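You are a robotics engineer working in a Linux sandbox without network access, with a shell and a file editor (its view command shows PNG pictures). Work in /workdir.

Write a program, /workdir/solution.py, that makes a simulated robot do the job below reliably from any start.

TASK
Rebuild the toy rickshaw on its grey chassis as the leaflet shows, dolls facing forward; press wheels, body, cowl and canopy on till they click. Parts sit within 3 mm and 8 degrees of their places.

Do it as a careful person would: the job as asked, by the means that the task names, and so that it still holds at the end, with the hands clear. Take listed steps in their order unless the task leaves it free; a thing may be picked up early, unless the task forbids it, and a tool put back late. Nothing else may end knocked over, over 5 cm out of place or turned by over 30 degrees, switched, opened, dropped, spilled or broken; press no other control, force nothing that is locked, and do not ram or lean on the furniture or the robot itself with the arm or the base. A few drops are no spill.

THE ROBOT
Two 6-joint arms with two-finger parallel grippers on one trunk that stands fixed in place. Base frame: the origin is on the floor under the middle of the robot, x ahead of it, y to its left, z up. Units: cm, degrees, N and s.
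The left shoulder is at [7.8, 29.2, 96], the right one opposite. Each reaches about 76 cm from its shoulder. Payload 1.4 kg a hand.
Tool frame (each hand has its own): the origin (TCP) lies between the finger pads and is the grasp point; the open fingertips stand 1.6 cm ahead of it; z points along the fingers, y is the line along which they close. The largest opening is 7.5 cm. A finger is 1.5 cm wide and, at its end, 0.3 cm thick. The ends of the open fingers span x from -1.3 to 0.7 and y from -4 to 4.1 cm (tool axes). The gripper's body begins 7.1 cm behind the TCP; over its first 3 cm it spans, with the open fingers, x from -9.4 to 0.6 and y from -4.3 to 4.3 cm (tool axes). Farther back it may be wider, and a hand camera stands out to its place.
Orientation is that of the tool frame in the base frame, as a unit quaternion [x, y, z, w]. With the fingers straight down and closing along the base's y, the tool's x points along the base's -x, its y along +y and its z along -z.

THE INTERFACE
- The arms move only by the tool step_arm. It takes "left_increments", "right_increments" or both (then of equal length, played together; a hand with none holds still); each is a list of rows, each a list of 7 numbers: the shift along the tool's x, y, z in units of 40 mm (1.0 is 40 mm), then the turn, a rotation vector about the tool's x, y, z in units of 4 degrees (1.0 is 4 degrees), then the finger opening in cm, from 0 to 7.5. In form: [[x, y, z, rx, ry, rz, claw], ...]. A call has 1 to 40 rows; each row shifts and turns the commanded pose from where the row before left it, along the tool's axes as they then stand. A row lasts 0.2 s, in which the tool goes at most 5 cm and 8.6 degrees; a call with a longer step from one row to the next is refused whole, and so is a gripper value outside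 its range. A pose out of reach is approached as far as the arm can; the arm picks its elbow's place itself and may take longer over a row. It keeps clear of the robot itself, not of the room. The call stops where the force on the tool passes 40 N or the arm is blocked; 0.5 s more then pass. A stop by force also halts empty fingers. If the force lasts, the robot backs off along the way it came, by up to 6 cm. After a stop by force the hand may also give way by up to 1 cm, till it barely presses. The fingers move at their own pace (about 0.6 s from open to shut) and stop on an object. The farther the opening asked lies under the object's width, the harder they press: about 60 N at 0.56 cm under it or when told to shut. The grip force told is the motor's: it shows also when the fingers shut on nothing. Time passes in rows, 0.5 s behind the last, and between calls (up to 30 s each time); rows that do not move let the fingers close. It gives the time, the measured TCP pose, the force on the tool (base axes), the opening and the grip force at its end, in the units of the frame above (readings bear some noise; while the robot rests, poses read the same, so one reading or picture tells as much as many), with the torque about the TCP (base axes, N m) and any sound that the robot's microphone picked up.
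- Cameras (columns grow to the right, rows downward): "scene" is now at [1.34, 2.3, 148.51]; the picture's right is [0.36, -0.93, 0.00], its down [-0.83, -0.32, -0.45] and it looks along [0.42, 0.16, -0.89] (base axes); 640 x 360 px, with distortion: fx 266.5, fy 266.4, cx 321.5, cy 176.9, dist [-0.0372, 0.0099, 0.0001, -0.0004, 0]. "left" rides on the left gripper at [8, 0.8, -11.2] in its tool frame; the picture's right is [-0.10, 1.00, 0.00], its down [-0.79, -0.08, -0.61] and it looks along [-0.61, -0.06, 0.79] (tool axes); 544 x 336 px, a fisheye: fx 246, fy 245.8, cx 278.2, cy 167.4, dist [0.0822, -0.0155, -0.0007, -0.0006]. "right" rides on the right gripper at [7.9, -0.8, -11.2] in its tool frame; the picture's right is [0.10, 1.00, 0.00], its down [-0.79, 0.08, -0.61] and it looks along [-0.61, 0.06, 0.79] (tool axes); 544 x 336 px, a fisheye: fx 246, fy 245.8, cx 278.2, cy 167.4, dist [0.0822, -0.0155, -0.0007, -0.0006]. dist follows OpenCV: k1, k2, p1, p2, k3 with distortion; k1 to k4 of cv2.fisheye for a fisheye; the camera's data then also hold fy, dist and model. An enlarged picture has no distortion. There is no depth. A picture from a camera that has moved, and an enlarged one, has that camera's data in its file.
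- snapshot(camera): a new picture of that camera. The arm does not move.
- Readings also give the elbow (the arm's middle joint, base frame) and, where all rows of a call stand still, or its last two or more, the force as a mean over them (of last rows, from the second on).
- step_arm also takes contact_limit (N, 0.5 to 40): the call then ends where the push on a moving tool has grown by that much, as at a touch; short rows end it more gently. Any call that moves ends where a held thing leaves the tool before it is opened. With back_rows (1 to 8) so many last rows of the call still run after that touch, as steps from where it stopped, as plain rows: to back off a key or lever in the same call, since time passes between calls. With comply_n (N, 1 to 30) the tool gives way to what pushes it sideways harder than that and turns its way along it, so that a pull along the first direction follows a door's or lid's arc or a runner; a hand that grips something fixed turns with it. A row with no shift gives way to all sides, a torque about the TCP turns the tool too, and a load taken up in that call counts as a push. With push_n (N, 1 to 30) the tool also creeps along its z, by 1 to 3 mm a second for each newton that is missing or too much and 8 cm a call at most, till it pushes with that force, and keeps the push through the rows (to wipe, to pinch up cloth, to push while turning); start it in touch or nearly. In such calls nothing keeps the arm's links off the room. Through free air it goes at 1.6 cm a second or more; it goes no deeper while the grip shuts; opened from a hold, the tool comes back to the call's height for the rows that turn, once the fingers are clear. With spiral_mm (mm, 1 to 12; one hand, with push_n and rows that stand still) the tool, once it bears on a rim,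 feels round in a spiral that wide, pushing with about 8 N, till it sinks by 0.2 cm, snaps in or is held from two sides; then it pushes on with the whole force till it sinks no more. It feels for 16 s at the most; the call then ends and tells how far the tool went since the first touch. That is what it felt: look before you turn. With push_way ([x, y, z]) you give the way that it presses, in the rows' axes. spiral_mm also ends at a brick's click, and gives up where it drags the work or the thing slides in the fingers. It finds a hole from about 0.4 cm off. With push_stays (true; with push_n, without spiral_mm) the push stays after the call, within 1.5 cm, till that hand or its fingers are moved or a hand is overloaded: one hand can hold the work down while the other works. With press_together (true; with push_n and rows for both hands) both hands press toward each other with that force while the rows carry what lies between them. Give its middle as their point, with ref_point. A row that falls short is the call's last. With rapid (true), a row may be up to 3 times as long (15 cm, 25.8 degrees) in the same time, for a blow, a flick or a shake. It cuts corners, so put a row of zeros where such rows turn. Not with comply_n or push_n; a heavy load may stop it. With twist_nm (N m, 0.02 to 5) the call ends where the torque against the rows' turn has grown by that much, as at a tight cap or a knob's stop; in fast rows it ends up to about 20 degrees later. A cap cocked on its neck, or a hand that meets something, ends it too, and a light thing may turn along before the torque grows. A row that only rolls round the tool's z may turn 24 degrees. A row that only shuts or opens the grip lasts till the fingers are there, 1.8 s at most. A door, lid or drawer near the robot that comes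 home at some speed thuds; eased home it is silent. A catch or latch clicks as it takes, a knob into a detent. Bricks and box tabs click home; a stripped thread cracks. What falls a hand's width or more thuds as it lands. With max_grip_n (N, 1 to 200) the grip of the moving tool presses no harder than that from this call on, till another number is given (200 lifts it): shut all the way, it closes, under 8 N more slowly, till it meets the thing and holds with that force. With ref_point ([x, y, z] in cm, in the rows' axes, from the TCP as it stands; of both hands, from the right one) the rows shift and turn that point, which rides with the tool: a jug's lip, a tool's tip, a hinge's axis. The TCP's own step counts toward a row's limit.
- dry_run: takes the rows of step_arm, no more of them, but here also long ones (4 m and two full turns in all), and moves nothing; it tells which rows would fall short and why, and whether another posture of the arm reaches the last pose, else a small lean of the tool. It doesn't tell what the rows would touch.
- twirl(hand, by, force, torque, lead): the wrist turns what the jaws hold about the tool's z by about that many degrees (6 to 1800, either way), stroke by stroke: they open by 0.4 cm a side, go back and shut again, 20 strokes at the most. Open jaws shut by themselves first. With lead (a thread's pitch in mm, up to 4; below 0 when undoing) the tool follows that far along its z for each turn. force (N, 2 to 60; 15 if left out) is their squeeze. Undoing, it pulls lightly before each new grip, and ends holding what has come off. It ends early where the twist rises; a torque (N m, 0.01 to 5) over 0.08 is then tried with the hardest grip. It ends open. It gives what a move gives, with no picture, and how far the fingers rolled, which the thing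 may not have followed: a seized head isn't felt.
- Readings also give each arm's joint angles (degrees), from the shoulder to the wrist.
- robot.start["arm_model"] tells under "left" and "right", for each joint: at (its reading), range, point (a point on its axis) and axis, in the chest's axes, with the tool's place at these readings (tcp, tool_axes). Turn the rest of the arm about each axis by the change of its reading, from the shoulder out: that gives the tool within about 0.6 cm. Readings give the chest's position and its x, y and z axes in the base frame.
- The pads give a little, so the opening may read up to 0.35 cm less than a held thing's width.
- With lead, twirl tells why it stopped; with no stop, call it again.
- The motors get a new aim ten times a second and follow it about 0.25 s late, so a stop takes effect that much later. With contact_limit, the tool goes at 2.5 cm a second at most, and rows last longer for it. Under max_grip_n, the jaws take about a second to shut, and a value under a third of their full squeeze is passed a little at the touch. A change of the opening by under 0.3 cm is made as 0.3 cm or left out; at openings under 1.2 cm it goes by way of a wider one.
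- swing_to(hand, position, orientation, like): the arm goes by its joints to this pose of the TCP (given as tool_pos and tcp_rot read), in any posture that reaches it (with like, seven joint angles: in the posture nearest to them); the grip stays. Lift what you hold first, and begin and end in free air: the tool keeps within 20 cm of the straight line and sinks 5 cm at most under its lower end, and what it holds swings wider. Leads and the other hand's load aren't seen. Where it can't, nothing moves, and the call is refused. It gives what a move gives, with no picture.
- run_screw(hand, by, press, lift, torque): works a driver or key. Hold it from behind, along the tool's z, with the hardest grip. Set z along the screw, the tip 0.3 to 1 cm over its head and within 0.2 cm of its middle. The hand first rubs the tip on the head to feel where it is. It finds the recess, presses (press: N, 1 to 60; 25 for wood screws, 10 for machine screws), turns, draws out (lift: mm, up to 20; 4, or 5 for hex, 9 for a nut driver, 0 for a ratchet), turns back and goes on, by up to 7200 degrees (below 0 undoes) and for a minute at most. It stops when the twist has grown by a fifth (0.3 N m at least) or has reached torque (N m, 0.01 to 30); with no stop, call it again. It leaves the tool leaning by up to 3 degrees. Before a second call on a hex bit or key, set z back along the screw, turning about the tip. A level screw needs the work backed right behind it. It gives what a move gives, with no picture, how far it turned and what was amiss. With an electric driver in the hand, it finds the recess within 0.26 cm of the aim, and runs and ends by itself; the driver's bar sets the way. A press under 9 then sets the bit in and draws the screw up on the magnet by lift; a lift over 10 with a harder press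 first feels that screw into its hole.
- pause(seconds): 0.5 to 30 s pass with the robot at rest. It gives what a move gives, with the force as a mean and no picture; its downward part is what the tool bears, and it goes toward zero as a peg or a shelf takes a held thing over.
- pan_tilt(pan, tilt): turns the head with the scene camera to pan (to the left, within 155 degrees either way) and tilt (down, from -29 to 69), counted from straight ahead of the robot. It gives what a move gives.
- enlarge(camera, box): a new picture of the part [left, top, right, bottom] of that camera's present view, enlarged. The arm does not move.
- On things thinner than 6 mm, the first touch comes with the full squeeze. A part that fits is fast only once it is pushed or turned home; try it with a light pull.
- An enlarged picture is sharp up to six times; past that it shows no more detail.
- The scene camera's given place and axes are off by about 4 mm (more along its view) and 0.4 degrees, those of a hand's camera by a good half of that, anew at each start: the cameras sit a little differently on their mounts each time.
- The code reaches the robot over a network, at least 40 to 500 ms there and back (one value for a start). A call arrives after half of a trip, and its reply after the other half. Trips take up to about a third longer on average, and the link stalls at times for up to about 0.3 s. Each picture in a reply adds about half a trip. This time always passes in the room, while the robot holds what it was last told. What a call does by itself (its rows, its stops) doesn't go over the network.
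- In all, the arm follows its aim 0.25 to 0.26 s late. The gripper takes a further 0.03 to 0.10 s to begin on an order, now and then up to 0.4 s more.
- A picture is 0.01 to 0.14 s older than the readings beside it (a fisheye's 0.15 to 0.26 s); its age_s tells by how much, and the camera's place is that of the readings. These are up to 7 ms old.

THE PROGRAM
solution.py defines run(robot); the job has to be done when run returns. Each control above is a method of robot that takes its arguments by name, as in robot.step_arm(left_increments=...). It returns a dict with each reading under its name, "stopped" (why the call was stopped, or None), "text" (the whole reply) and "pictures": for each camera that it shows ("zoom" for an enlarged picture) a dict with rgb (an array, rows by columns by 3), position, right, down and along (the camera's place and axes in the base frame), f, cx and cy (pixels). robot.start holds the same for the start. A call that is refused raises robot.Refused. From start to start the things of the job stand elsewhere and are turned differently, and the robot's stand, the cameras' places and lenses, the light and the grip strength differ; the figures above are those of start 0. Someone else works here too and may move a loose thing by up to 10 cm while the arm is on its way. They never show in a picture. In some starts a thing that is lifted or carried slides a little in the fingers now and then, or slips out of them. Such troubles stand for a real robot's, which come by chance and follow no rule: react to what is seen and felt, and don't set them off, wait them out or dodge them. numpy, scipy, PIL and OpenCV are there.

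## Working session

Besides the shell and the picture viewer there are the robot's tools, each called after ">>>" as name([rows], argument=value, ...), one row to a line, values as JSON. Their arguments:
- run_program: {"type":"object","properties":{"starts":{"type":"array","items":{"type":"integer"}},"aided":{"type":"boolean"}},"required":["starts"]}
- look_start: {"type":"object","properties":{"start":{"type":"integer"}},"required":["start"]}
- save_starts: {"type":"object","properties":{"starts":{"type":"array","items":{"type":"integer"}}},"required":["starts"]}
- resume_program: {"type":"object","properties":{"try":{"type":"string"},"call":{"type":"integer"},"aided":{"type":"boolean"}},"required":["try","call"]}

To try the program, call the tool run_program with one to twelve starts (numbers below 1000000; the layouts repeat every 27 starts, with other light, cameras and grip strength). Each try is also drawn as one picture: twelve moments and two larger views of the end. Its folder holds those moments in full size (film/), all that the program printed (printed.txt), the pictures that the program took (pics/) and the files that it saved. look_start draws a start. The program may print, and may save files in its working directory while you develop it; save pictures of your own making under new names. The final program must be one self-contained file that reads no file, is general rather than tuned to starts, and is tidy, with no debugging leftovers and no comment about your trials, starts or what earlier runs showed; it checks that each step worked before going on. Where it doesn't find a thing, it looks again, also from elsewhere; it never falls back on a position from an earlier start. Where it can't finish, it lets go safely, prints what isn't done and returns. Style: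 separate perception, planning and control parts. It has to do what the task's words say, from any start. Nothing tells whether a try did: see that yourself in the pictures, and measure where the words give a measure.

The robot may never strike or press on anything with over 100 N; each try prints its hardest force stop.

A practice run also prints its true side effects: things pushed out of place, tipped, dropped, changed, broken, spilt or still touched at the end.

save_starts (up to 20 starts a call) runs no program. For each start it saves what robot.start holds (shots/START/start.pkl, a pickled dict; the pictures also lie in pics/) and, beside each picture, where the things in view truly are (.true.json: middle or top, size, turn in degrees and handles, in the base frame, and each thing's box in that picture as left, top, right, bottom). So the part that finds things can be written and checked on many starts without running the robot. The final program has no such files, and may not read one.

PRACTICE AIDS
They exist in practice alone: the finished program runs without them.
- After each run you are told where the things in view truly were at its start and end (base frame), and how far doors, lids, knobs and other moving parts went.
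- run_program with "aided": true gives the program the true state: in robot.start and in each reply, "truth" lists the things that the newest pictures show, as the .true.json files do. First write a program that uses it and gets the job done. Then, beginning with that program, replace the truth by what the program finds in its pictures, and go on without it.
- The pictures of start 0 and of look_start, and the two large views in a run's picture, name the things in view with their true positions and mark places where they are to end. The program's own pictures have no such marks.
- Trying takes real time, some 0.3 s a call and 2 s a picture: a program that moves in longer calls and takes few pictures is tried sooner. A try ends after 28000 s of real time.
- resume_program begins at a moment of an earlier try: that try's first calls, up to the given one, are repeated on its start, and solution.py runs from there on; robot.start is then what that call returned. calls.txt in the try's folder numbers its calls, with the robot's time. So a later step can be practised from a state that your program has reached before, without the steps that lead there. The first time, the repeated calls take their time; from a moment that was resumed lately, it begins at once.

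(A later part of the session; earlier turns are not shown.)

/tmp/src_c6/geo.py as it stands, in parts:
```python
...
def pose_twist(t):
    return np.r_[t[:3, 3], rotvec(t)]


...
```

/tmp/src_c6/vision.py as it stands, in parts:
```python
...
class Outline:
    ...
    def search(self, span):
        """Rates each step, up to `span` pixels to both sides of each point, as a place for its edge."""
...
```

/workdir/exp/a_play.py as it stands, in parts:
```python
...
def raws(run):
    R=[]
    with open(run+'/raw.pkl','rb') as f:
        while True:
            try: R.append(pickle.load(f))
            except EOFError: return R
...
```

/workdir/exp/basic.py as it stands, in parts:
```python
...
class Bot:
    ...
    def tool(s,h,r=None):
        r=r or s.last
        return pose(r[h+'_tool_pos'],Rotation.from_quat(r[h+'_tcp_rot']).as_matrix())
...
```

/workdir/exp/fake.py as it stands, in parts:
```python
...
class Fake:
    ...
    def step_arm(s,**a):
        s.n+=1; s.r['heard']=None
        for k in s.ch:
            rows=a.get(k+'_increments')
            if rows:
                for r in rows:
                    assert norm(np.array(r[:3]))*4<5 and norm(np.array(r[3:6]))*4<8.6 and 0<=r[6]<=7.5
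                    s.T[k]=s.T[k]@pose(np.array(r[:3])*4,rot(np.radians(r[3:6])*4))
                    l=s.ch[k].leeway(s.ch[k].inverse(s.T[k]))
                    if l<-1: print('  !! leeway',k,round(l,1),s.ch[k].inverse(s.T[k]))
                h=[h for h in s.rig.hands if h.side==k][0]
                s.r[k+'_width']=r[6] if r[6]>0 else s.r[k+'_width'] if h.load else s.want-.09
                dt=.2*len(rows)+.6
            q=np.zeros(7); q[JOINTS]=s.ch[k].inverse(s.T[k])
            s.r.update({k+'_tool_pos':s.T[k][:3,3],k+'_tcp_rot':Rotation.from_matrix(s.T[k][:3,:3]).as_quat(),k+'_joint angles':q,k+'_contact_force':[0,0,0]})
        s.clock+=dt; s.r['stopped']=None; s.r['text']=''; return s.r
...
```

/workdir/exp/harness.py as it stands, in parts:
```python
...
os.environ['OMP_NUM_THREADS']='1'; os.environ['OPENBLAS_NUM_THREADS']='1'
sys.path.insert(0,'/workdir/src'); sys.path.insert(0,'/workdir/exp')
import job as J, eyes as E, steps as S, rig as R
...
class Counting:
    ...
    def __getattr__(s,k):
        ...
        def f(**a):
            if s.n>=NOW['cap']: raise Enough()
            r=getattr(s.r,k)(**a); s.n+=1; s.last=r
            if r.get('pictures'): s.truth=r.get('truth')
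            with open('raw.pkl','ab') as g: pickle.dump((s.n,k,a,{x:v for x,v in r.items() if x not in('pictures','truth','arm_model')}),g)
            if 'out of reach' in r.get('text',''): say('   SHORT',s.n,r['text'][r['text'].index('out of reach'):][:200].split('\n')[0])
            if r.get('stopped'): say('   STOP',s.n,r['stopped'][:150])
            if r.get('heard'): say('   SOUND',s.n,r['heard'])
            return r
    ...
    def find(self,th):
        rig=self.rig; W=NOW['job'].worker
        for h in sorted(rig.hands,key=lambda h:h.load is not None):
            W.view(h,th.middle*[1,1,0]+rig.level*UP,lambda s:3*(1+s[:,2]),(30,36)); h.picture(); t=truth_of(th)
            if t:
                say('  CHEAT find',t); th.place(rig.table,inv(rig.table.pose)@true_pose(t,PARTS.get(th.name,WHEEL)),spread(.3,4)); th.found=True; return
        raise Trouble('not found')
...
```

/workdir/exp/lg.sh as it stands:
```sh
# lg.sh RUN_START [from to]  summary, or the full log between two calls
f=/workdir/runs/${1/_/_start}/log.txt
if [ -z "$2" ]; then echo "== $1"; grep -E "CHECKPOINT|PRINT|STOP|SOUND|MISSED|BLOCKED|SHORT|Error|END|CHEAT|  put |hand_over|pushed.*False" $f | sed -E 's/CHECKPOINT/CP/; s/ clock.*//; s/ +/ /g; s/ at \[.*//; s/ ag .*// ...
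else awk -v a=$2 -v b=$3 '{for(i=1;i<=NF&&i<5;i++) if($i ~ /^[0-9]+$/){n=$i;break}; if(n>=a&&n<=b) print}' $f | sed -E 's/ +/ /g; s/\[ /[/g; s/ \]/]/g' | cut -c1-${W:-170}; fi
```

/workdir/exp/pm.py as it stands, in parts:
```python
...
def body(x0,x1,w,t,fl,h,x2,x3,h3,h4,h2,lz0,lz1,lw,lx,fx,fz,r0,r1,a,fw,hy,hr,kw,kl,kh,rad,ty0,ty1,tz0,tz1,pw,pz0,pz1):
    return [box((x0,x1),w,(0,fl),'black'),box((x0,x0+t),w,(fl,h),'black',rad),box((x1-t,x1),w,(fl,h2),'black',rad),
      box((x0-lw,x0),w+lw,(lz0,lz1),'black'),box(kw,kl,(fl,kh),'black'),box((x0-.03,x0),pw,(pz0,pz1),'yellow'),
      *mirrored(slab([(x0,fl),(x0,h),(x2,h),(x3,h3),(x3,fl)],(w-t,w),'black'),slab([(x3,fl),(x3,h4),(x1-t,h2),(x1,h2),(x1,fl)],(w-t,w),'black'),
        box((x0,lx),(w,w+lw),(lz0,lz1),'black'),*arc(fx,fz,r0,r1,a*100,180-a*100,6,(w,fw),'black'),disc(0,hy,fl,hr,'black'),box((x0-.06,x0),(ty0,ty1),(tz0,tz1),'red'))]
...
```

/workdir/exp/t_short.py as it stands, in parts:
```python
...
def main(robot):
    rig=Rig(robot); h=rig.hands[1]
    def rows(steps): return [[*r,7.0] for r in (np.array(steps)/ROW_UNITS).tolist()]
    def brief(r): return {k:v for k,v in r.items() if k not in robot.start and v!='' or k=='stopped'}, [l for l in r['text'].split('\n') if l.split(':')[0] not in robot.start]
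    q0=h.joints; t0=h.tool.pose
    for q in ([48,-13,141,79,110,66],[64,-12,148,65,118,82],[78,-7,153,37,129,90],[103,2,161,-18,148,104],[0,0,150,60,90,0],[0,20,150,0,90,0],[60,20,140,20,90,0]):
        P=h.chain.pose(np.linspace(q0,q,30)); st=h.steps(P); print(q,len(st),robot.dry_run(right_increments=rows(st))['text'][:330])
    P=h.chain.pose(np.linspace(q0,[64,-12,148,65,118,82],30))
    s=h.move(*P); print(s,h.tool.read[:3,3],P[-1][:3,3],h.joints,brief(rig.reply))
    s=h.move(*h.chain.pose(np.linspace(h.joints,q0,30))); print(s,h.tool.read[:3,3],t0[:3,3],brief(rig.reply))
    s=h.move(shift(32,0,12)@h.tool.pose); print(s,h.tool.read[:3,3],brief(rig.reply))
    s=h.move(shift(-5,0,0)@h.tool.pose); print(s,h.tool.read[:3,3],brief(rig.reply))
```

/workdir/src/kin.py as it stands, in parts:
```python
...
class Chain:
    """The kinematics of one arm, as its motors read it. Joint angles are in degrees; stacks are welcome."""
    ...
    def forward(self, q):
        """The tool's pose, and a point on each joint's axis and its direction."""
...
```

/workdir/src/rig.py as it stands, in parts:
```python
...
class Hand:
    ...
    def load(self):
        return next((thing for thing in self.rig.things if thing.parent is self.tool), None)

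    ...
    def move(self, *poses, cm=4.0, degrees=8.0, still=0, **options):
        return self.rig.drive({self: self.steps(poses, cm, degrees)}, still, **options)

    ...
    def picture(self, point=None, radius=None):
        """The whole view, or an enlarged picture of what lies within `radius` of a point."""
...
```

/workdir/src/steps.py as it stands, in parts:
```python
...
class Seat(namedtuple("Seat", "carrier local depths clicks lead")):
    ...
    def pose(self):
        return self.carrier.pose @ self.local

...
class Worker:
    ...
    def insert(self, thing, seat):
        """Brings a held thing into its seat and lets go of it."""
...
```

```bash
cd /workdir; python - <<'EOF'
import sys; sys.path.insert(0,'exp')
from harness import *
def raws(run):
    out={}
    with open(run+'/raw.pkl','rb') as f:
        while True:
            try: n,k,a,r=pickle.load(f); out[n]=(k,a,r)
            except EOFError: return out
for run,ns in (('0',(101,102)),('7',(93,35,36)),('11',(65,66)),('13',(123,))):
    R=raws('runs/021_start'+run)
    for n in ns:
        k,a,r=R[n]; t=r['text']; i=t.find('out of reach'); print(run,n,t[i:i+330].split('\n')[0] if i>=0 else r['stopped']); print('   ',r['right_joint angles'],r['right_tool_pos'],r['right_tcp_rot'],r['right_elbow'],len(a['right_increments']))
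st=pickle.load(open('shots/0/start.pkl','rb')); print(st['arm_model']['right']['range'])
EOF
bash exp/lg.sh 021_7 2 36; bash exp/lg.sh 021_0 2 23
```

```text
0 101 out of reach, approached as far as the arm can: row 31 (row 31: the arm would meet the robot's body; short by 1.2 cm and 0.0 degrees)
    [78.9, 51.1, 0.0, 100.9, -36.1, 124.0, -87.6] [29.51, 22.57, 85.44] [0.786, -0.25, 0.286, -0.487] [10.29, -7.9, 112.59] 34
0 102 out of reach, approached as far as the arm can: row 1 (row 1: the arm would meet the robot's body; short by 2.0 cm and 0.0 degrees)
    [78.9, 51.1, 0.0, 100.9, -36.0, 124.0, -87.6] [29.51, 22.57, 85.45] [0.786, -0.25, 0.286, -0.487] [10.29, -7.9, 112.59] 4
7 93 out of reach, approached as far as the arm can: row 31 (row 31: the arm would meet the robot's body; short by 3.1 cm and 0.0 degrees)
    [75.4, 54.4, 0.0, 104.8, -53.0, 128.5, -85.7] [33.16, 19.41, 85.35] [0.712, -0.319, 0.313, -0.541] [11.9, -7.29, 111.39] 33
7 35 out of reach, approached as far as the arm can: row 3 (row 3: the arm can't take that pose from this posture; short by 1.2 cm and 0.0 degrees)
    [58.7, 78.9, 0.0, 17.7, 79.4, 107.5, 56.1] [34.38, 13.84, 79.79] [-0.017, 0.988, -0.052, 0.147] [20.5, -6.08, 101.09] 5
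7 36 stopped in row 4 (right hand): the arm was blocked (hand on the robot's body); the commanded pose is now the measured one
    [61.4, 61.6, 0.0, 50.1, 58.3, 104.3, 61.2] [31.43, 15.77, 80.61] [0.01, 0.988, 0.016, 0.151] [18.09, -7.91, 108.6] 4
11 65 out of reach, approached as far as the arm can: row 26 (row 26: the arm would meet the robot's body; short by 1.7 cm and 5.0 degrees)
    [74.5, 50.7, 0.0, 114.7, -60.4, 135.5, -59.9] [33.25, 13.93, 84.13] [-0.583, 0.501, -0.232, 0.596] [11.98, -8.4, 112.71] 32
11 66 out of reach, approached as far as the arm can: row 1 (row 1: the arm would meet the robot's body; short by 1.6 cm and 6.0 degrees)
    [74.4, 50.7, 0.0, 114.7, -60.4, 135.5, -59.9] [33.35, 13.9, 84.18] [-0.582, 0.501, -0.233, 0.596] [11.98, -8.4, 112.71] 6
13 123 out of reach, approached as far as the arm can: row 23 (row 23: the arm would meet the robot's body; short by 0.4 cm and 0.0 degrees)
    [68.1, 55.7, 0.0, 107.3, -61.4, 144.5, -100.0] [39.59, 10.5, 87.28] [0.655, -0.359, 0.496, -0.443] [14.91, -7.9, 110.88] 26
[[-148.0, 173.0], [-88.0, 118.0], [0.0, 0.0], [2.0, 175.0], [-88.0, 88.0], [2.0, 178.0], [-118.0, 118.0]]
 see 2 r tool_right ag 0.88 ext 22 sur 1.1 [0.1 0.03 0.07 -0.04 -0.18 -0.03]
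CHECKPOINT mount_wheel_1 call 2 clock 0.0 cpu 2
 take 2 chassis right w 5.0 at [6. 0. 0.13] z [0. 0. -1.] x [-1. 0. 0.] 
 see 4 r chassis ag 0.64 0.73 0.65 ext 43 sur 2.8 [0.85 -0.79 -0.24 -1.52 0.4 6.18]
 see 6 r chassis ag 0.62 0.68 0.68 0.68 ext 43 sur 4.2 [0.29 0.19 0.26 -0.37 1.09 -0.33]
 BLOCKED 8 right [0.08 0.07 -0.22 -0.8 -1.28 -0.19] [-1.4 -1.4 0.8]
 grip 9 right 0 -> 4.92 57.3 [-0.3 -0.1 1.3]
 see 11 r chassis ag 0.84 0.80 0.80 ext 36 sur 1.3 [-0.06 0.02 0.01 -0.44 0.49 -0.39]
 take 11 wheel left w 3.4 at [0. 0.27 0.25] z [0. 0. -1.] x [0. -1. 0.] 
 see 13 l wheel ag 0.94 ext 14 sur 0.6 [0.11 -0.27 0.13 -0.1 -0.81 0.09]
 see 15 l wheel ag 0.93 ext 13 sur 1.0 [0.05 -0.02 0.02 0.39 -0.33 -0.32]
 grip 19 left 0 -> 3.29 58.2 [0.7 -0.2 0.4]
 see 21 l wheel ag 0.92 ext 11 sur 0.5 [-0. 0.02 -0.01 0.83 -0.28 -0.31]
 STOP 22 stopped in row 8 (right hand): the held thing left the tool; the commanded pose is now the measured one
PRINT 22 Trying to mount wheel 1: the chassis slipped out of the right hand
CHECKPOINT mount_wheel_1 call 22 clock 32.4 cpu 5
 view 23 right True [41.16 9.15 103.96]
 CHEAT find {'name': 'rickshaw chassis', 'centre': [40.0, 9.0, 75.0], 'size': [15.7, 5.0, 2.0], 'yaw': -3.0, 'tilt': 0, 'foot_top_z': [74.0, 76.0]}
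 take 24 chassis right w 5.0 at [6.07 0. 0.14] z [0.16 0. -0.99] x [-0.99 0. -0.16] 
 see 26 r chassis MISSED ag 0.29 0.28 0.28 ext 41 sur 2.9 [0. -0. 0. -0. 0. 0.]
PRINT 26 Trying to mount wheel 1: the chassis is not where it was
CHECKPOINT mount_wheel_1 call 26 clock 39.0 cpu 6
 view 27 right True [37.99 10.62 103.54]
 CHEAT find {'name': 'rickshaw chassis', 'centre': [36.1, 14.7, 75.0], 'size': [15.7, 5.0, 2.0], 'yaw': -5.0, 'tilt': 0, 'foot_top_z': [74.0, 76.0]}
 take 28 chassis right w 5.0 at [6.35 0. 0.4] z [0.31 0. -0.95] x [-0.95 0. -0.31] 
 see 30 r chassis ag 0.75 0.75 0.75 ext 42 sur 1.7 [0.42 0.13 0.07 -2.89 0.74 3.42]
 see 32 r chassis ag 0.07 0.08 0.75 0.75 ext 41 sur 0.1 [-1.12 -1.79 -1.9 -4.09 2.48 0.33]
 STOP 33 stopped in row 2 (right hand): the force on the tool changed by as much as was asked; the commanded pose now lies on the row's line, as far along as t
 BLOCKED 34 right [-1.9 1.84 -3.64 -3.87 -2.59 1.39] [0.3 -1.1 1.1]
 SHORT 35 out of reach, approached as far as the arm can: row 3 (row 3: the arm can't take that pose from this posture; short by 1.2 cm and 0.0 degrees)
PRINT 35 Trying to mount wheel 1: the chassis was not gripped as planned
CHECKPOINT mount_wheel_1 call 35 clock 53.3 cpu 7
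 take 35 chassis right w 5.0 at [1.35 0. 0.4] z [0.31 0. -0.95] x [-0.95 0. -0.31] 
 STOP 36 stopped in row 4 (right hand): the arm was blocked (hand on the robot's body); the commanded pose is now the measured one
PRINT 36 Trying to mount wheel 1: the right hand was stopped on its way
CHECKPOINT mount_wheel_1 call 36 clock 55.8 cpu 8
 take 36 chassis right w 5.0 at [6.38 0. 0.46] z [0.45 0. -0.89] x [-0.89 0. -0.45] 
 see 2 r tool_right ag 0.90 ext 22 sur 0.9 [0.09 0.07 0.08 0.07 -0.07 -0.1]
CHECKPOINT mount_wheel_1 call 2 clock 0.0 cpu 2
 take 2 chassis right w 5.0 at [6.38 0. 0.46] z [0.45 0. -0.89] x [-0.89 0. -0.45] 
 see 5 r chassis ag 0.85 ext 37 sur 1.1 [-0.91 0.97 0.7 2.25 1.01 0.76]
 see 7 r chassis ag 0.80 0.80 0.80 ext 37 sur 1.2 [-0.08 0.04 -0. 0.07 0.02 0.16]
 BLOCKED 10 right [-0.1 0.19 -0.2 -0.35 0.26 -0.17] [-0.9 -0.8 0.2]
PRINT 11 Trying to mount wheel 1: the chassis was not gripped as planned
CHECKPOINT mount_wheel_1 call 11 clock 17.6 cpu 4
 take 11 chassis left w 5.0 at [7.2 0. 0.13] z [0. 0. -1.] x [-1. 0. 0.] 
 see 14 l chassis ag 0.80 0.80 0.80 ext 48 sur 0.4 [0.07 -0.38 -0.03 0.39 0.37 -1.76]
 see 16 l chassis ag 0.80 0.79 0.79 ext 48 sur 0.8 [0.02 0.03 0.05 -0.25 0.13 -0.06]
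 BLOCKED 20 left [-0.08 -0.04 0.03 0.53 0.24 -0.15] [-1.5 0.2 1.2]
 grip 21 left 0 -> 4.91 59.5 [-0.2 0.4 1.9]
 see 23 l chassis ag 0.86 ext 43 sur 0.2 [-0.02 -0.01 -0.01 -0.01 0.01 0.01]
 put 23 chassis left w 5.0 at [7.29 0.01 0.09] z [-0.01 -0. -1.] x [-1. -0. 0.01] [24.39 12. 74.]
```

View /workdir/runs/021_start11/film.png

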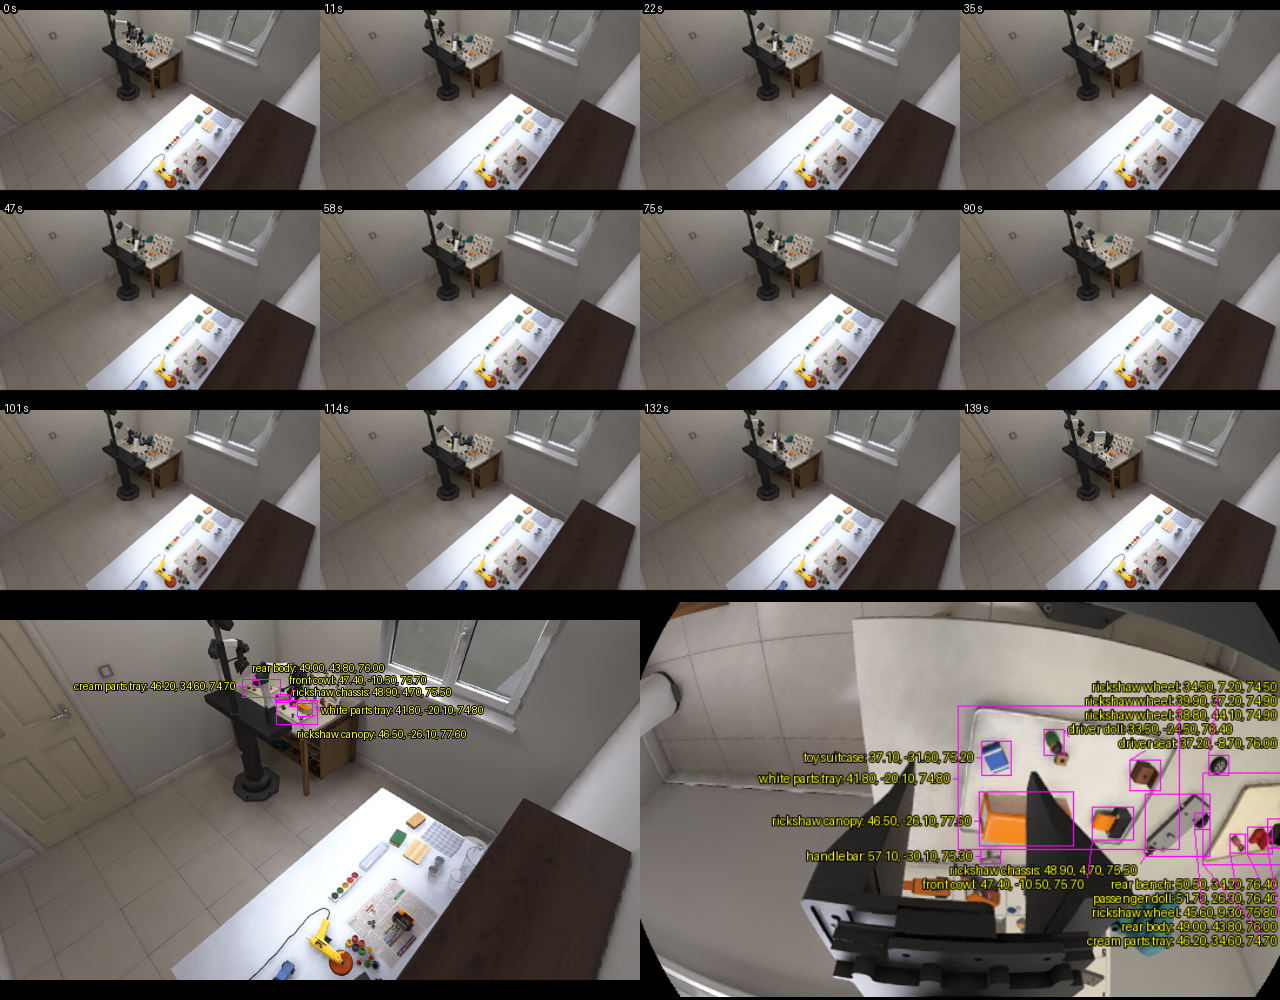

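```bash
cd /workdir; cat >> exp/harness.py <<'EOF'
def raws(run):
    out={}
    with open(run+'/raw.pkl','rb') as f:
        while True:
            try: n,k,a,r=pickle.load(f); out[n]=(k,a,r)
            except EOFError: return out
EOF
cat > exp/rw.py <<'EOF'
"""rw.py RUN side from to : raw readings"""
import sys; sys.path.insert(0,'/workdir/exp')
from harness import *
R=raws('/workdir/runs/'+sys.argv[1].replace('_','_start')); s={'l':'left','r':'right'}[sys.argv[2]]
for n in range(int(sys.argv[3]),int(sys.argv[4])+1):
    k,a,r=R[n]; rows=np.array(a.get(s+'_increments',np.zeros((0,7))))
    print(n,k[:4],len(rows),rows[:,:6].sum(0)*4 if len(rows) else '',np.array(r[s+'_tool_pos']),'F',np.array(r[s+'_contact_force']),'w',r[s+'_width'],(r.get('stopped') or '')[:60],np.array(r[s+'_elbow']) if len(sys.argv)>5 else '')
EOF
python exp/rw.py 021_0 r 5 11; python exp/rw.py 021_0 l 15 21; python exp/rw.py 021_7 r 5 9;  python exp/rw.py 021_7 r 28 36 e
```

```text
15 step 3 [-0.16 -0.54  1.3  -0.67  0.42  1.73] [34.03 14.6  77.52] F [-0.4  0.5 -0.1] w 6.01  
5 step 3 [-0.79 -0.77  1.29  1.45  0.52 -6.02] [38.66  5.13 77.46] F [-0.1  1.1 -0.1] w 6.0  Traceback (most recent call last):
  File "/workdir/exp/rw.py", line 7, in <module>
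    print(n,k[:4],len(rows),rows[:,:6].sum(0)*4 if len(rows) else '',np.array(r[s+'_tool_pos']),'F',np.array(r[s+'_contact_force']),'w',r[s+'_width'],(r.get('stopped') or '')[:60],np.array(r[s+'_elbow']) if len(sys.argv)>5 else '')
                                                                              ~^^^^^^^^^^^^^^^
KeyError: 'right_tool_pos'
Traceback (most recent call last):
  File "/workdir/exp/rw.py", line 7, in <module>
    print(n,k[:4],len(rows),rows[:,:6].sum(0)*4 if len(rows) else '',np.array(r[s+'_tool_pos']),'F',np.array(r[s+'_contact_force']),'w',r[s+'_width'],(r.get('stopped') or '')[:60],np.array(r[s+'_elbow']) if len(sys.argv)>5 else '')
                                                                              ~^^^^^^^^^^^^^^^
KeyError: 'left_tool_pos'
Traceback (most recent call last):
  File "/workdir/exp/rw.py", line 7, in <module>
    print(n,k[:4],len(rows),rows[:,:6].sum(0)*4 if len(rows) else '',np.array(r[s+'_tool_pos']),'F',np.array(r[s+'_contact_force']),'w',r[s+'_width'],(r.get('stopped') or '')[:60],np.array(r[s+'_elbow']) if len(sys.argv)>5 else '')
                                                                              ~^^^^^^^^^^^^^^^
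KeyError: 'right_tool_pos'
Traceback (most recent call last):
  File "/workdir/exp/rw.py", line 7, in <module>
    print(n,k[:4],len(rows),rows[:,:6].sum(0)*4 if len(rows) else '',np.array(r[s+'_tool_pos']),'F',np.array(r[s+'_contact_force']),'w',r[s+'_width'],(r.get('stopped') or '')[:60],np.array(r[s+'_elbow']) if len(sys.argv)>5 else '')
                                                                              ~^^^^^^^^^^^^^^^
KeyError: 'right_tool_pos'
```

```bash
cd /workdir; sed -i "s/^    k,a,r=R\[n\]; rows/    k,a,r=R[n]\n    if s+'_tool_pos' not in r: continue\n    rows/" exp/rw.py; python exp/rw.py 021_0 r 4 11; python exp/rw.py 021_0 l 15 21; python exp/rw.py 021_7 r 5 9;  python exp/rw.py 021_7 r 28 36 e; grep -n "dry_run" exp/*.py | head -5; cat exp/t_short.py | head -30
```

```text
4 step 20 [  7.78  55.78   2.69   2.99 -24.99  20.  ] [31.26 15.96 78.21] F [0.6 0.9 0.9] w 7.49  
6 step 3 [ 0.3   0.79 -0.29 -2.41  0.93  0.41] [31.19 16.8  78.4 ] F [ 0.4  1.2 -0.5] w 6.01  
8 step 4 [-0.09 -0.05  2.09 -0.17  0.19  0.01] [32.2  16.52 76.66] F [-0.1 -2.9 -0.4] w 6.01  
9 step 2 [ 0.09  0.    0.07 -0.07  0.28 -0.13] [32.09 16.41 76.5 ] F [0.8 0.6 0. ] w 6.01  
10 step 2 [ 0.15  0.2  -0.13 -0.04 -0.19 -0.02] [32.04 16.82 76.79] F [-0.9 -0.8  0.2] w 6.01  
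11 step 5 [ 0.14  0.07 -4.52  0.04  0.07 -0.03] [29.91 17.3  80.47] F [-0.2 -0.2 -2. ] w 6.01  
15 step 3 [-0.16 -0.54  1.3  -0.67  0.42  1.73] [34.03 14.6  77.52] F [-0.4  0.5 -0.1] w 6.01  
17 step 3 [-0.06  0.21  1.86  0.37  0.31  0.04] [34.11 14.63 75.72] F [-0.2  0.1  0.1] w 6.01  
18 step 2 [0.02 0.17 0.06 0.09 0.01 0.15] [34.19 14.72 75.65] F [ 0.7 -0.8  0.9] w 6.01  
19 step 2 [ 0.07  0.06 -0.01  0.17 -0.23 -0.32] [34.2  14.76 75.63] F [ 0.9 -1.6  3.2] w 6.01  
20 step 1 [-0.07 -0.02  0.03  0.49  0.01 -0.15] [34.2  14.73 75.63] F [-1.5  0.2  1.2] w 6.01  
21 step 1 [0. 0. 0. 0. 0. 0.] [34.24 14.83 75.62] F [-0.2  0.4  1.9] w 4.91  
5 step 3 [-0.79 -0.77  1.29  1.45  0.52 -6.02] [38.66  5.13 77.46] F [-0.1  1.1 -0.1] w 6.0  
7 step 3 [-0.27  0.11  1.76  0.23  0.58  0.52] [38.72  5.3  75.85] F [-0.1 -0.8  3.3] w 6.0  
8 step 1 [ 0.15  0.08 -0.16 -0.34 -0.59 -0.29] [38.64  5.43 75.91] F [-1.4 -1.4  0.8] w 6.0  
9 step 1 [0. 0. 0. 0. 0. 0.] [38.63  5.41 75.86] F [-0.3 -0.1  1.3] w 4.92  
29 step 11 [  9.89   1.12  11.76   2.63 -29.75 -59.79] [34.35 13.7  78.87] F [0.9 0.1 0.7] w 7.42  [ 19.7   -7.7  106.59]
31 step 3 [-0.52  0.1   1.28  1.84  0.77 -4.25] [35.11 13.65 77.47] F [ 1.7  2.7 -0.5] w 6.01  [ 20.8   -6.5  101.81]
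33 step 5 [ 1.33 -1.39  3.13  3.02  2.11 -1.36] [35.15 13.48 77.33] F [ 0.8  1.7 -1.1] w 6.01 stopped in row 2 (right hand): the force on the tool changed [ 20.92  -6.5  101.59]
34 step 1 [-0.25  0.21 -0.26 -0.37 -0.51  0.15] [35.61 14.1  77.97] F [ 0.3 -1.1  1.1] w 6.01  [21.   -6.21 99.9 ]
35 step 5 [ 0.24 -0.02 -4.58 -0.08 -0.15 -0.23] [34.38 13.84 79.79] F [0.4 0.4 0.4] w 6.01  [ 20.5   -6.08 101.09]
36 step 4 [ 6.09 -0.83  0.88  2.45  1.92 -1.07] [31.43 15.77 80.61] F [ 1.7 -5.2 14.5] w 7.4 stopped in row 4 (right hand): the arm was blocked (hand on  [ 18.09  -7.91 108.6 ]
exp/t_short.py:8:        P=h.chain.pose(np.linspace(q0,q,30)); st=h.steps(P); print(q,len(st),robot.dry_run(right_increments=rows(st))['text'][:330])
from harness import *
def main(robot):
    rig=Rig(robot); h=rig.hands[1]
    def rows(steps): return [[*r,7.0] for r in (np.array(steps)/ROW_UNITS).tolist()]
    def brief(r): return {k:v for k,v in r.items() if k not in robot.start and v!='' or k=='stopped'}, [l for l in r['text'].split('\n') if l.split(':')[0] not in robot.start]
    q0=h.joints; t0=h.tool.pose
    for q in ([48,-13,141,79,110,66],[64,-12,148,65,118,82],[78,-7,153,37,129,90],[103,2,161,-18,148,104],[0,0,150,60,90,0],[0,20,150,0,90,0],[60,20,140,20,90,0]):
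        P=h.chain.pose(np.linspace(q0,q,30)); st=h.steps(P); print(q,len(st),robot.dry_run(right_increments=rows(st))['text'][:330])
    P=h.chain.pose(np.linspace(q0,[64,-12,148,65,118,82],30))
    s=h.move(*P); print(s,h.tool.read[:3,3],P[-1][:3,3],h.joints,brief(rig.reply))
    s=h.move(*h.chain.pose(np.linspace(h.joints,q0,30))); print(s,h.tool.read[:3,3],t0[:3,3],brief(rig.reply))
    s=h.move(shift(32,0,12)@h.tool.pose); print(s,h.tool.read[:3,3],brief(rig.reply))
    s=h.move(shift(-5,0,0)@h.tool.pose); print(s,h.tool.read[:3,3],brief(rig.reply))
```

```bash
cd /workdir; K=1 C=2 python exp/show.py 021_7 30 32 4 6
cat > exp/t_body.py <<'EOF'
from harness import *
def main(robot):
    rig=Rig(robot); out=[]
    for h in rig.hands:
        sg=-np.sign(h.chain.base[1])
        for j2 in (-20,0,15,30,45,60,75,90):
            for j3 in (40,80,120):
                q0=h.joints; q1=np.array([0,j2,j3,np.clip(190-j2-j3-60,-60,60),90,0.]); q2=q1+[sg*120,0,0,0,0,0]
                if h.chain.pose(q1)[2,3]<60: continue
                Q=np.vstack([np.linspace(q0,q1,9)[1:],np.linspace(q1+[sg*30,0,0,0,0,0],q2,31)]); P=[h.tool.read,*h.chain.pose(Q)]
                st=np.array([pose_twist(inv(a)@b) for a,b in zip(P,P[1:])])
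                try: t=robot.dry_run(**{h.side+'_increments':[[*r,7.0] for r in (st/ROW_UNITS).tolist()]})['text']
                except robot.Refused as e: t='REFUSED '+str(e)
                out.append((h.side,Q,t))
    pickle.dump(out,open('body.pkl','wb')); print(out[5][2][:900]); print(out[12][2][:900])
EOF
cat > solution.py <<'EOF'
import sys
sys.path.insert(0,'/workdir/exp')
import t_body
def run(robot): t_body.main(robot)
EOF
```

```text
(no output)
```

>>> run_program(starts=[0], aided=true)

```text
start 0: the program ran to its end; ended at 7 s after 42 calls; force stops 0; side effects: none; picture: runs/022_start0/film.png
truly, at the start (base frame, cm): rickshaw chassis middle [34.5, 14.9, 75.0], turned -17.0 degrees; rear bench middle [48.3, 48.0, 76.4], turned -82.0 degrees; passenger doll middle [49.4, 40.1, 76.4], turned -82.0 degrees; driver seat middle [39.2, 0.0, 76.0], turned -91.0 degrees; driver doll middle [34.3, -22.9, 76.4], turned 77.0 degrees; handlebar middle [52.2, -5.7, 74.9], turned -90.0 degrees; toy suitcase middle [43.2, -23.0, 75.2], turned 90.0 degrees; rickshaw wheel middle [36.7, 57.9, 74.9], turned -82.0 degrees; rickshaw wheel middle [37.7, 51.0, 74.9], turned -82.0 degrees; rickshaw wheel middle [38.7, 44.0, 74.9], turned -82.0 degrees; rickshaw wheel middle [39.8, 37.1, 74.9], turned -82.0 degrees; rear body middle [46.8, 57.5, 76.0], turned -82.0 degrees; front cowl middle [49.4, -1.5, 75.7], turned -91.0 degrees; rickshaw canopy middle [49.1, -17.0, 77.6], turned -91.0 degrees; white parts tray middle [44.2, -11.2, 74.8], turned -91.0 degrees; cream parts tray middle [44.0, 48.4, 74.7], turned -82.0 degrees
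truly, at the end (base frame, cm): rickshaw chassis middle [34.5, 14.9, 75.0], turned -17.0 degrees; rear bench middle [48.3, 48.0, 76.4], turned -82.0 degrees; passenger doll middle [49.4, 40.1, 76.4], turned -82.0 degrees; driver seat middle [39.2, 0.0, 76.0], turned -91.0 degrees; driver doll middle [34.3, -22.9, 76.4], turned 77.0 degrees; handlebar middle [52.2, -5.7, 74.9], turned -90.0 degrees; toy suitcase middle [43.2, -23.0, 75.2], turned 90.0 degrees; rickshaw wheel middle [36.7, 57.9, 74.9], turned -82.0 degrees; rickshaw wheel middle [37.7, 51.0, 74.9], turned -82.0 degrees; rickshaw wheel middle [38.7, 44.0, 74.9], turned -82.0 degrees; rickshaw wheel middle [39.8, 37.1, 74.9], turned -82.0 degrees; rear body middle [46.8, 57.5, 76.0], turned -82.0 degrees; front cowl middle [49.4, -1.5, 75.7], turned -91.0 degrees; rickshaw canopy middle [49.1, -17.0, 77.6], turned -91.0 degrees; white parts tray middle [44.2, -11.2, 74.8], turned -91.0 degrees; cream parts tray middle [44.0, 48.4, 74.7], turned -82.0 degrees
every row is in reach
every row is in reach
```

View /tmp/a.png

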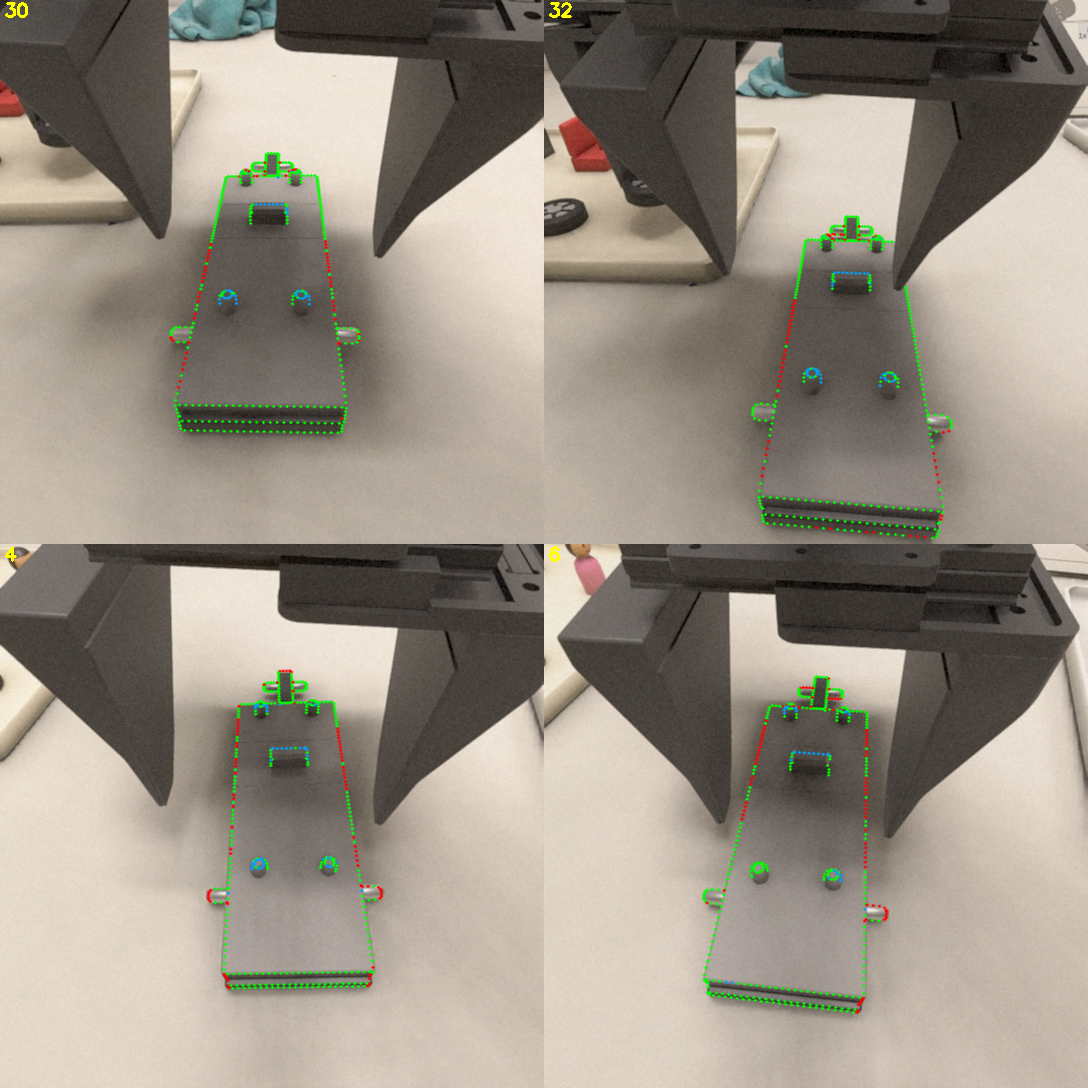

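```bash
cd /workdir; python - <<'EOF'
import sys; sys.path.insert(0,'exp')
from harness import *
st=pickle.load(open('shots/0/start.pkl','rb'))
for side,Q,t in pickle.load(open('runs/022_start0/body.pkl','rb')):
    ch=Chain(st,side); m=re.search(r'row[s]? (\d+)',t)
    if m:
        q=Q[int(m[1])-1]; T,P,A=ch.forward(q); print(side[0],q.round(0),'elbow',P[2],'wrist',P[3],'tcp',T[:3,3],re.findall(r'row \d+: ([^;]*)',t)[:1])
    else: print(side[0],Q[-1].round(0),t[:30])
print(ch.points,ch.home)
EOF
```

```text
l [-120.  -20.   40.   60.   90.    0.] every row is in reach
l [-120.  -20.   80.   60.   90.    0.] every row is in reach
l [-120.  -20.  120.   30.   90.    0.] every row is in reach
l [-120.    0.   40.   60.   90.    0.] every row is in reach
l [-120.    0.   80.   50.   90.    0.] every row is in reach
l [-120.    0.  120.   10.   90.    0.] every row is in reach
l [-120.   15.   40.   60.   90.    0.] every row is in reach
l [-120.   15.   80.   35.   90.    0.] every row is in reach
l [-120.   15.  120.   -5.   90.    0.] every row is in reach
l [-120.   30.   40.   60.   90.    0.] every row is in reach
l [-120.   30.   80.   20.   90.    0.] every row is in reach
l [-120.   30.  120.  -20.   90.    0.] every row is in reach
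l [-120.   45.   40.   45.   90.    0.] every row is in reach
l [-120.   45.   80.    5.   90.    0.] every row is in reach
l [-120.   45.  120.  -35.   90.    0.] every row is in reach
l [-120.   60.   40.   30.   90.    0.] every row is in reach
l [-120.   60.   80.  -10.   90.    0.] every row is in reach
l [-120.   60.  120.  -50.   90.    0.] every row is in reach
l [-120.   75.   40.   15.   90.    0.] every row is in reach
l [-120.   75.   80.  -25.   90.    0.] every row is in reach
l [-120.   90.   40.    0.   90.    0.] every row is in reach
r [120. -20.  40.  60.  90.   0.] every row is in reach
r [ 96. -20.  80.  60.  90.   0.] elbow [  6.72 -37.   120.82] wrist [  4.82 -18.88 138.26] tcp [  2.87  -0.37 122.44] ["the arm would meet the robot's body"]
r [ 93. -20. 120.  30.  90.   0.] elbow [  6.36 -37.03 120.82] wrist [  5.04 -11.89 122.47] tcp [  4.22   3.66 103.66] ["the arm would meet the robot's body"]
r [87.  0. 40. 60. 90.  0.] elbow [  6.09 -28.01 122.41] wrist [  6.68 -16.87 145.03] tcp [  7.87   6.   136.53] ["the arm would meet the robot's body"]
r [102.   0.  80.  50.  90.   0.] elbow [  5.57 -28.05 122.41] wrist [  0.77  -5.47 132.57] tcp [ -2.47   9.77 113.76] ["the arm would meet the robot's body"]
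r [ 99.   0. 120.  10.  90.   0.] elbow [  5.68 -28.03 122.41] wrist [  1.88  -4.11 115.35] tcp [-0.55 11.27 96.54] ["the arm would meet the robot's body"]
r [99. 15. 40. 60. 90.  0.] elbow [  4.61 -21.28 121.51] wrist [  2.    -4.86 140.48] tcp [ -1.11  14.81 126.33] ["the arm would meet the robot's body"]
r [54. 15. 80. 35. 90.  0.] elbow [ 11.18 -22.86 121.51] wrist [ 25.83  -2.69 125.35] tcp [ 34.99   9.91 106.54] ['the arm would meet the other arm']
r [ 96.  15. 120.  -5.  90.   0.] elbow [  5.06 -21.22 121.51] wrist [  2.81   0.22 108.43] tcp [ 1.18 15.71 89.61] ["the arm would meet the robot's body"]
r [48. 30. 40. 60. 90.  0.] elbow [ 16.16 -18.71 118.87] wrist [ 30.19  -3.12 132.89] tcp [ 40.61   8.45 114.07] ['the arm would meet the other arm']
r [51. 30. 80. 20. 90.  0.] elbow [ 15.56 -18.19 118.87] wrist [ 31.33   1.3  116.13] tcp [41.14 13.4  97.31] ['the arm would meet the other arm']
r [ 69.  30. 120. -20.  90.   0.] elbow [ 11.44 -15.82 118.87] wrist [ 17.68   0.47 100.65] tcp [23.27 15.01 81.84] ["the arm would meet the robot's body"]
r [48. 45. 40. 45. 90.  0.] elbow [ 19.82 -14.65 114.68] wrist [ 35.8    3.11 122.79] tcp [ 46.22  14.68 103.97] ['the arm would meet the other arm']
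r [51. 45. 80.  5. 90.  0.] elbow [ 19.   -13.94 114.68] wrist [ 33.79   4.33 105.54] tcp [43.59 16.43 86.72] ['the arm would meet the other arm']
r [ 69.  45. 120. -35.  90.   0.] elbow [ 13.4  -10.71 114.68] wrist [17.74  0.62 92.57] tcp [23.32 15.16 73.75] ["the arm would meet the robot's body"]
r [51. 60. 40. 30. 90.  0.] elbow [ 21.64 -10.68 109.21] wrist [ 37.47   8.88 110.86] tcp [47.28 20.99 92.05] ['the arm would meet the other arm']
r [ 75.  60.  80. -10.  90.   0.] elbow [ 12.42  -5.99 109.21] wrist [17.68 13.66 94.3 ] tcp [21.72 28.71 75.48] ["the arm would meet the robot's body"]
r [ 63.  60. 120. -50.  90.   0.] elbow [ 17.28  -7.85 109.21] wrist [20.   -2.51 84.71] tcp [27.07 11.37 65.9 ] ["the arm would meet the robot's body"]
r [57. 75. 40. 15. 90.  0.] elbow [ 20.97  -6.94 102.84] wrist [34.44 13.81 97.92] tcp [42.92 26.87 79.11] ['the arm would meet the other arm']
r [ 72.  75.  80. -25.  90.   0.] elbow [ 14.49  -3.85 102.84] wrist [19.36 11.17 83.17] tcp [24.18 25.98 64.36] ["the arm would meet the robot's body"]
r [75. 90. 40.  0. 90.  0.] elbow [13.34 -2.57 96.01] wrist [19.19 19.28 84.86] tcp [23.22 34.33 66.04] ["the arm would meet the robot's body"]
[[  5.99 -30.01  91.92]
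 [  7.84 -30.78  96.01]
 [ 10.26 -31.8  122.28]
 [ 33.39 -41.5  119.61]
 [ 37.03 -43.03 112.21]
 [ 33.37 -41.53 108.68]] [-22.76   5.71 104.12  70.17  90.52 -22.66]
```

```bash
cd /workdir; cat > exp/t_body.py <<'EOF'
from harness import *
def main(robot):
    rig=Rig(robot); out=[]; rng=np.random.default_rng(0)
    for h in rig.hands: h.move(*h.chain.pose(np.linspace(h.joints,[-60,5,90,80,90,0],12)))
    for h in rig.hands:
        for i in range(130):
            q0=h.joints; q1=np.array([20,rng.uniform(-10,85),rng.uniform(15,133),rng.uniform(-70,85),rng.uniform(40,140),rng.uniform(-110,110)]); q2=q1+[87.5,0,0,0,0,0]
            T,P,A=h.chain.forward(q1)
            if not 77<T[2,3]<115 or T[2,2]>0.2: continue
            Q=np.vstack([np.linspace(q0,q1,5)[1:],np.linspace(q1+[24,0,0,0,0,0],q2,36)]); P=[h.tool.read,*h.chain.pose(Q)]
            st=np.array([pose_twist(inv(a)@b) for a,b in zip(P,P[1:])])
            try: t=robot.dry_run(**{h.side+'_increments':[[*r,5.0] for r in (st/ROW_UNITS).tolist()]})['text']
            except robot.Refused as e: t='REFUSED '+str(e)
            out.append((h.side,Q,t))
    pickle.dump(out,open('body.pkl','wb'))
    h=rig.hands[1]; h.move(*h.chain.pose(np.linspace(h.joints,[10,20,90,0,90,0],12)),still=2); h.move(*h.chain.pose(np.linspace(h.joints,[10,20,90,0,170,0],12)),still=2); h.picture()
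    h.move(*h.chain.pose(np.linspace(h.joints,[10,20,90,0,10,0],12)),still=2); h.picture()
EOF
python - <<'EOF'
import sys; sys.path.insert(0,'exp')
from harness import *
R=raws('runs/021_start7')
for n in (27,29,31,33,34,35,36): print(n,R[n][2]['right_joint angles'],R[n][2]['right_moment'],R[n][2]['clock'])
EOF
```

```text
27 [35.7, 51.0, 0.0, 52.9, 71.9, 75.2, 97.2] [0.0, -0.01, 0.03] 42.6
29 [58.3, 66.2, 0.0, 45.0, 61.5, 106.8, 59.8] [0.01, -0.01, -0.01] 46.4
31 [57.8, 77.2, 0.0, 26.2, 71.9, 107.1, 55.6] [-0.04, 0.04, -0.01] 48.8
33 [57.6, 77.6, 0.0, 25.8, 72.2, 106.8, 55.4] [-0.01, 0.03, 0.04] 51.0
34 [57.7, 81.6, 0.0, 16.2, 76.5, 107.2, 55.3] [0.01, 0.01, 0.03] 51.9
35 [58.7, 78.9, 0.0, 17.7, 79.4, 107.5, 56.1] [0.0, 0.01, -0.01] 53.3
36 [61.4, 61.6, 0.0, 50.1, 58.3, 104.3, 61.2] [0.6, 0.31, 0.06] 55.8
```

>>> run_program(starts=[0], aided=true)

```text
start 0: the program ran to its end; ended at 39 s after 123 calls; force stops 0; side effects: none; picture: runs/023_start0/film.png
truly, at the start (base frame, cm): rickshaw chassis middle [34.5, 14.9, 75.0], turned -17.0 degrees; rear bench middle [48.3, 48.0, 76.4], turned -82.0 degrees; passenger doll middle [49.4, 40.1, 76.4], turned -82.0 degrees; driver seat middle [39.2, 0.0, 76.0], turned -91.0 degrees; driver doll middle [34.3, -22.9, 76.4], turned 77.0 degrees; handlebar middle [52.2, -5.7, 74.9], turned -90.0 degrees; toy suitcase middle [43.2, -23.0, 75.2], turned 90.0 degrees; rickshaw wheel middle [36.7, 57.9, 74.9], turned -82.0 degrees; rickshaw wheel middle [37.7, 51.0, 74.9], turned -82.0 degrees; rickshaw wheel middle [38.7, 44.0, 74.9], turned -82.0 degrees; rickshaw wheel middle [39.8, 37.1, 74.9], turned -82.0 degrees; rear body middle [46.8, 57.5, 76.0], turned -82.0 degrees; front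 cowl middle [49.4, -1.5, 75.7], turned -91.0 degrees; rickshaw canopy middle [49.1, -17.0, 77.6], turned -91.0 degrees; white parts tray middle [44.2, -11.2, 74.8], turned -91.0 degrees; cream parts tray middle [44.0, 48.4, 74.7], turned -82.0 degrees
truly, at the end (base frame, cm): rickshaw chassis middle [34.5, 14.9, 75.0], turned -17.0 degrees; rear bench middle [48.3, 48.0, 76.4], turned -82.0 degrees; passenger doll middle [49.4, 40.1, 76.4], turned -82.0 degrees; driver seat middle [39.2, 0.0, 76.0], turned -91.0 degrees; driver doll middle [34.3, -22.9, 76.4], turned 77.0 degrees; handlebar middle [52.2, -5.7, 74.9], turned -90.0 degrees; toy suitcase middle [43.2, -23.0, 75.2], turned 90.0 degrees; rickshaw wheel middle [36.7, 57.9, 74.9], turned -82.0 degrees; rickshaw wheel middle [37.7, 51.0, 74.9], turned -82.0 degrees; rickshaw wheel middle [38.7, 44.0, 74.9], turned -82.0 degrees; rickshaw wheel middle [39.8, 37.1, 74.9], turned -82.0 degrees; rear body middle [46.8, 57.5, 76.0], turned -82.0 degrees; front cowl middle [49.4, -1.5, 75.7], turned -91.0 degrees; rickshaw canopy middle [49.1, -17.0, 77.6], turned -91.0 degrees; rickshaw leaflet middle [70.9, -8.7, 87.3], turned -98.0 degrees; white parts tray middle [44.2, -11.2, 74.8], turned -91.0 degrees
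```

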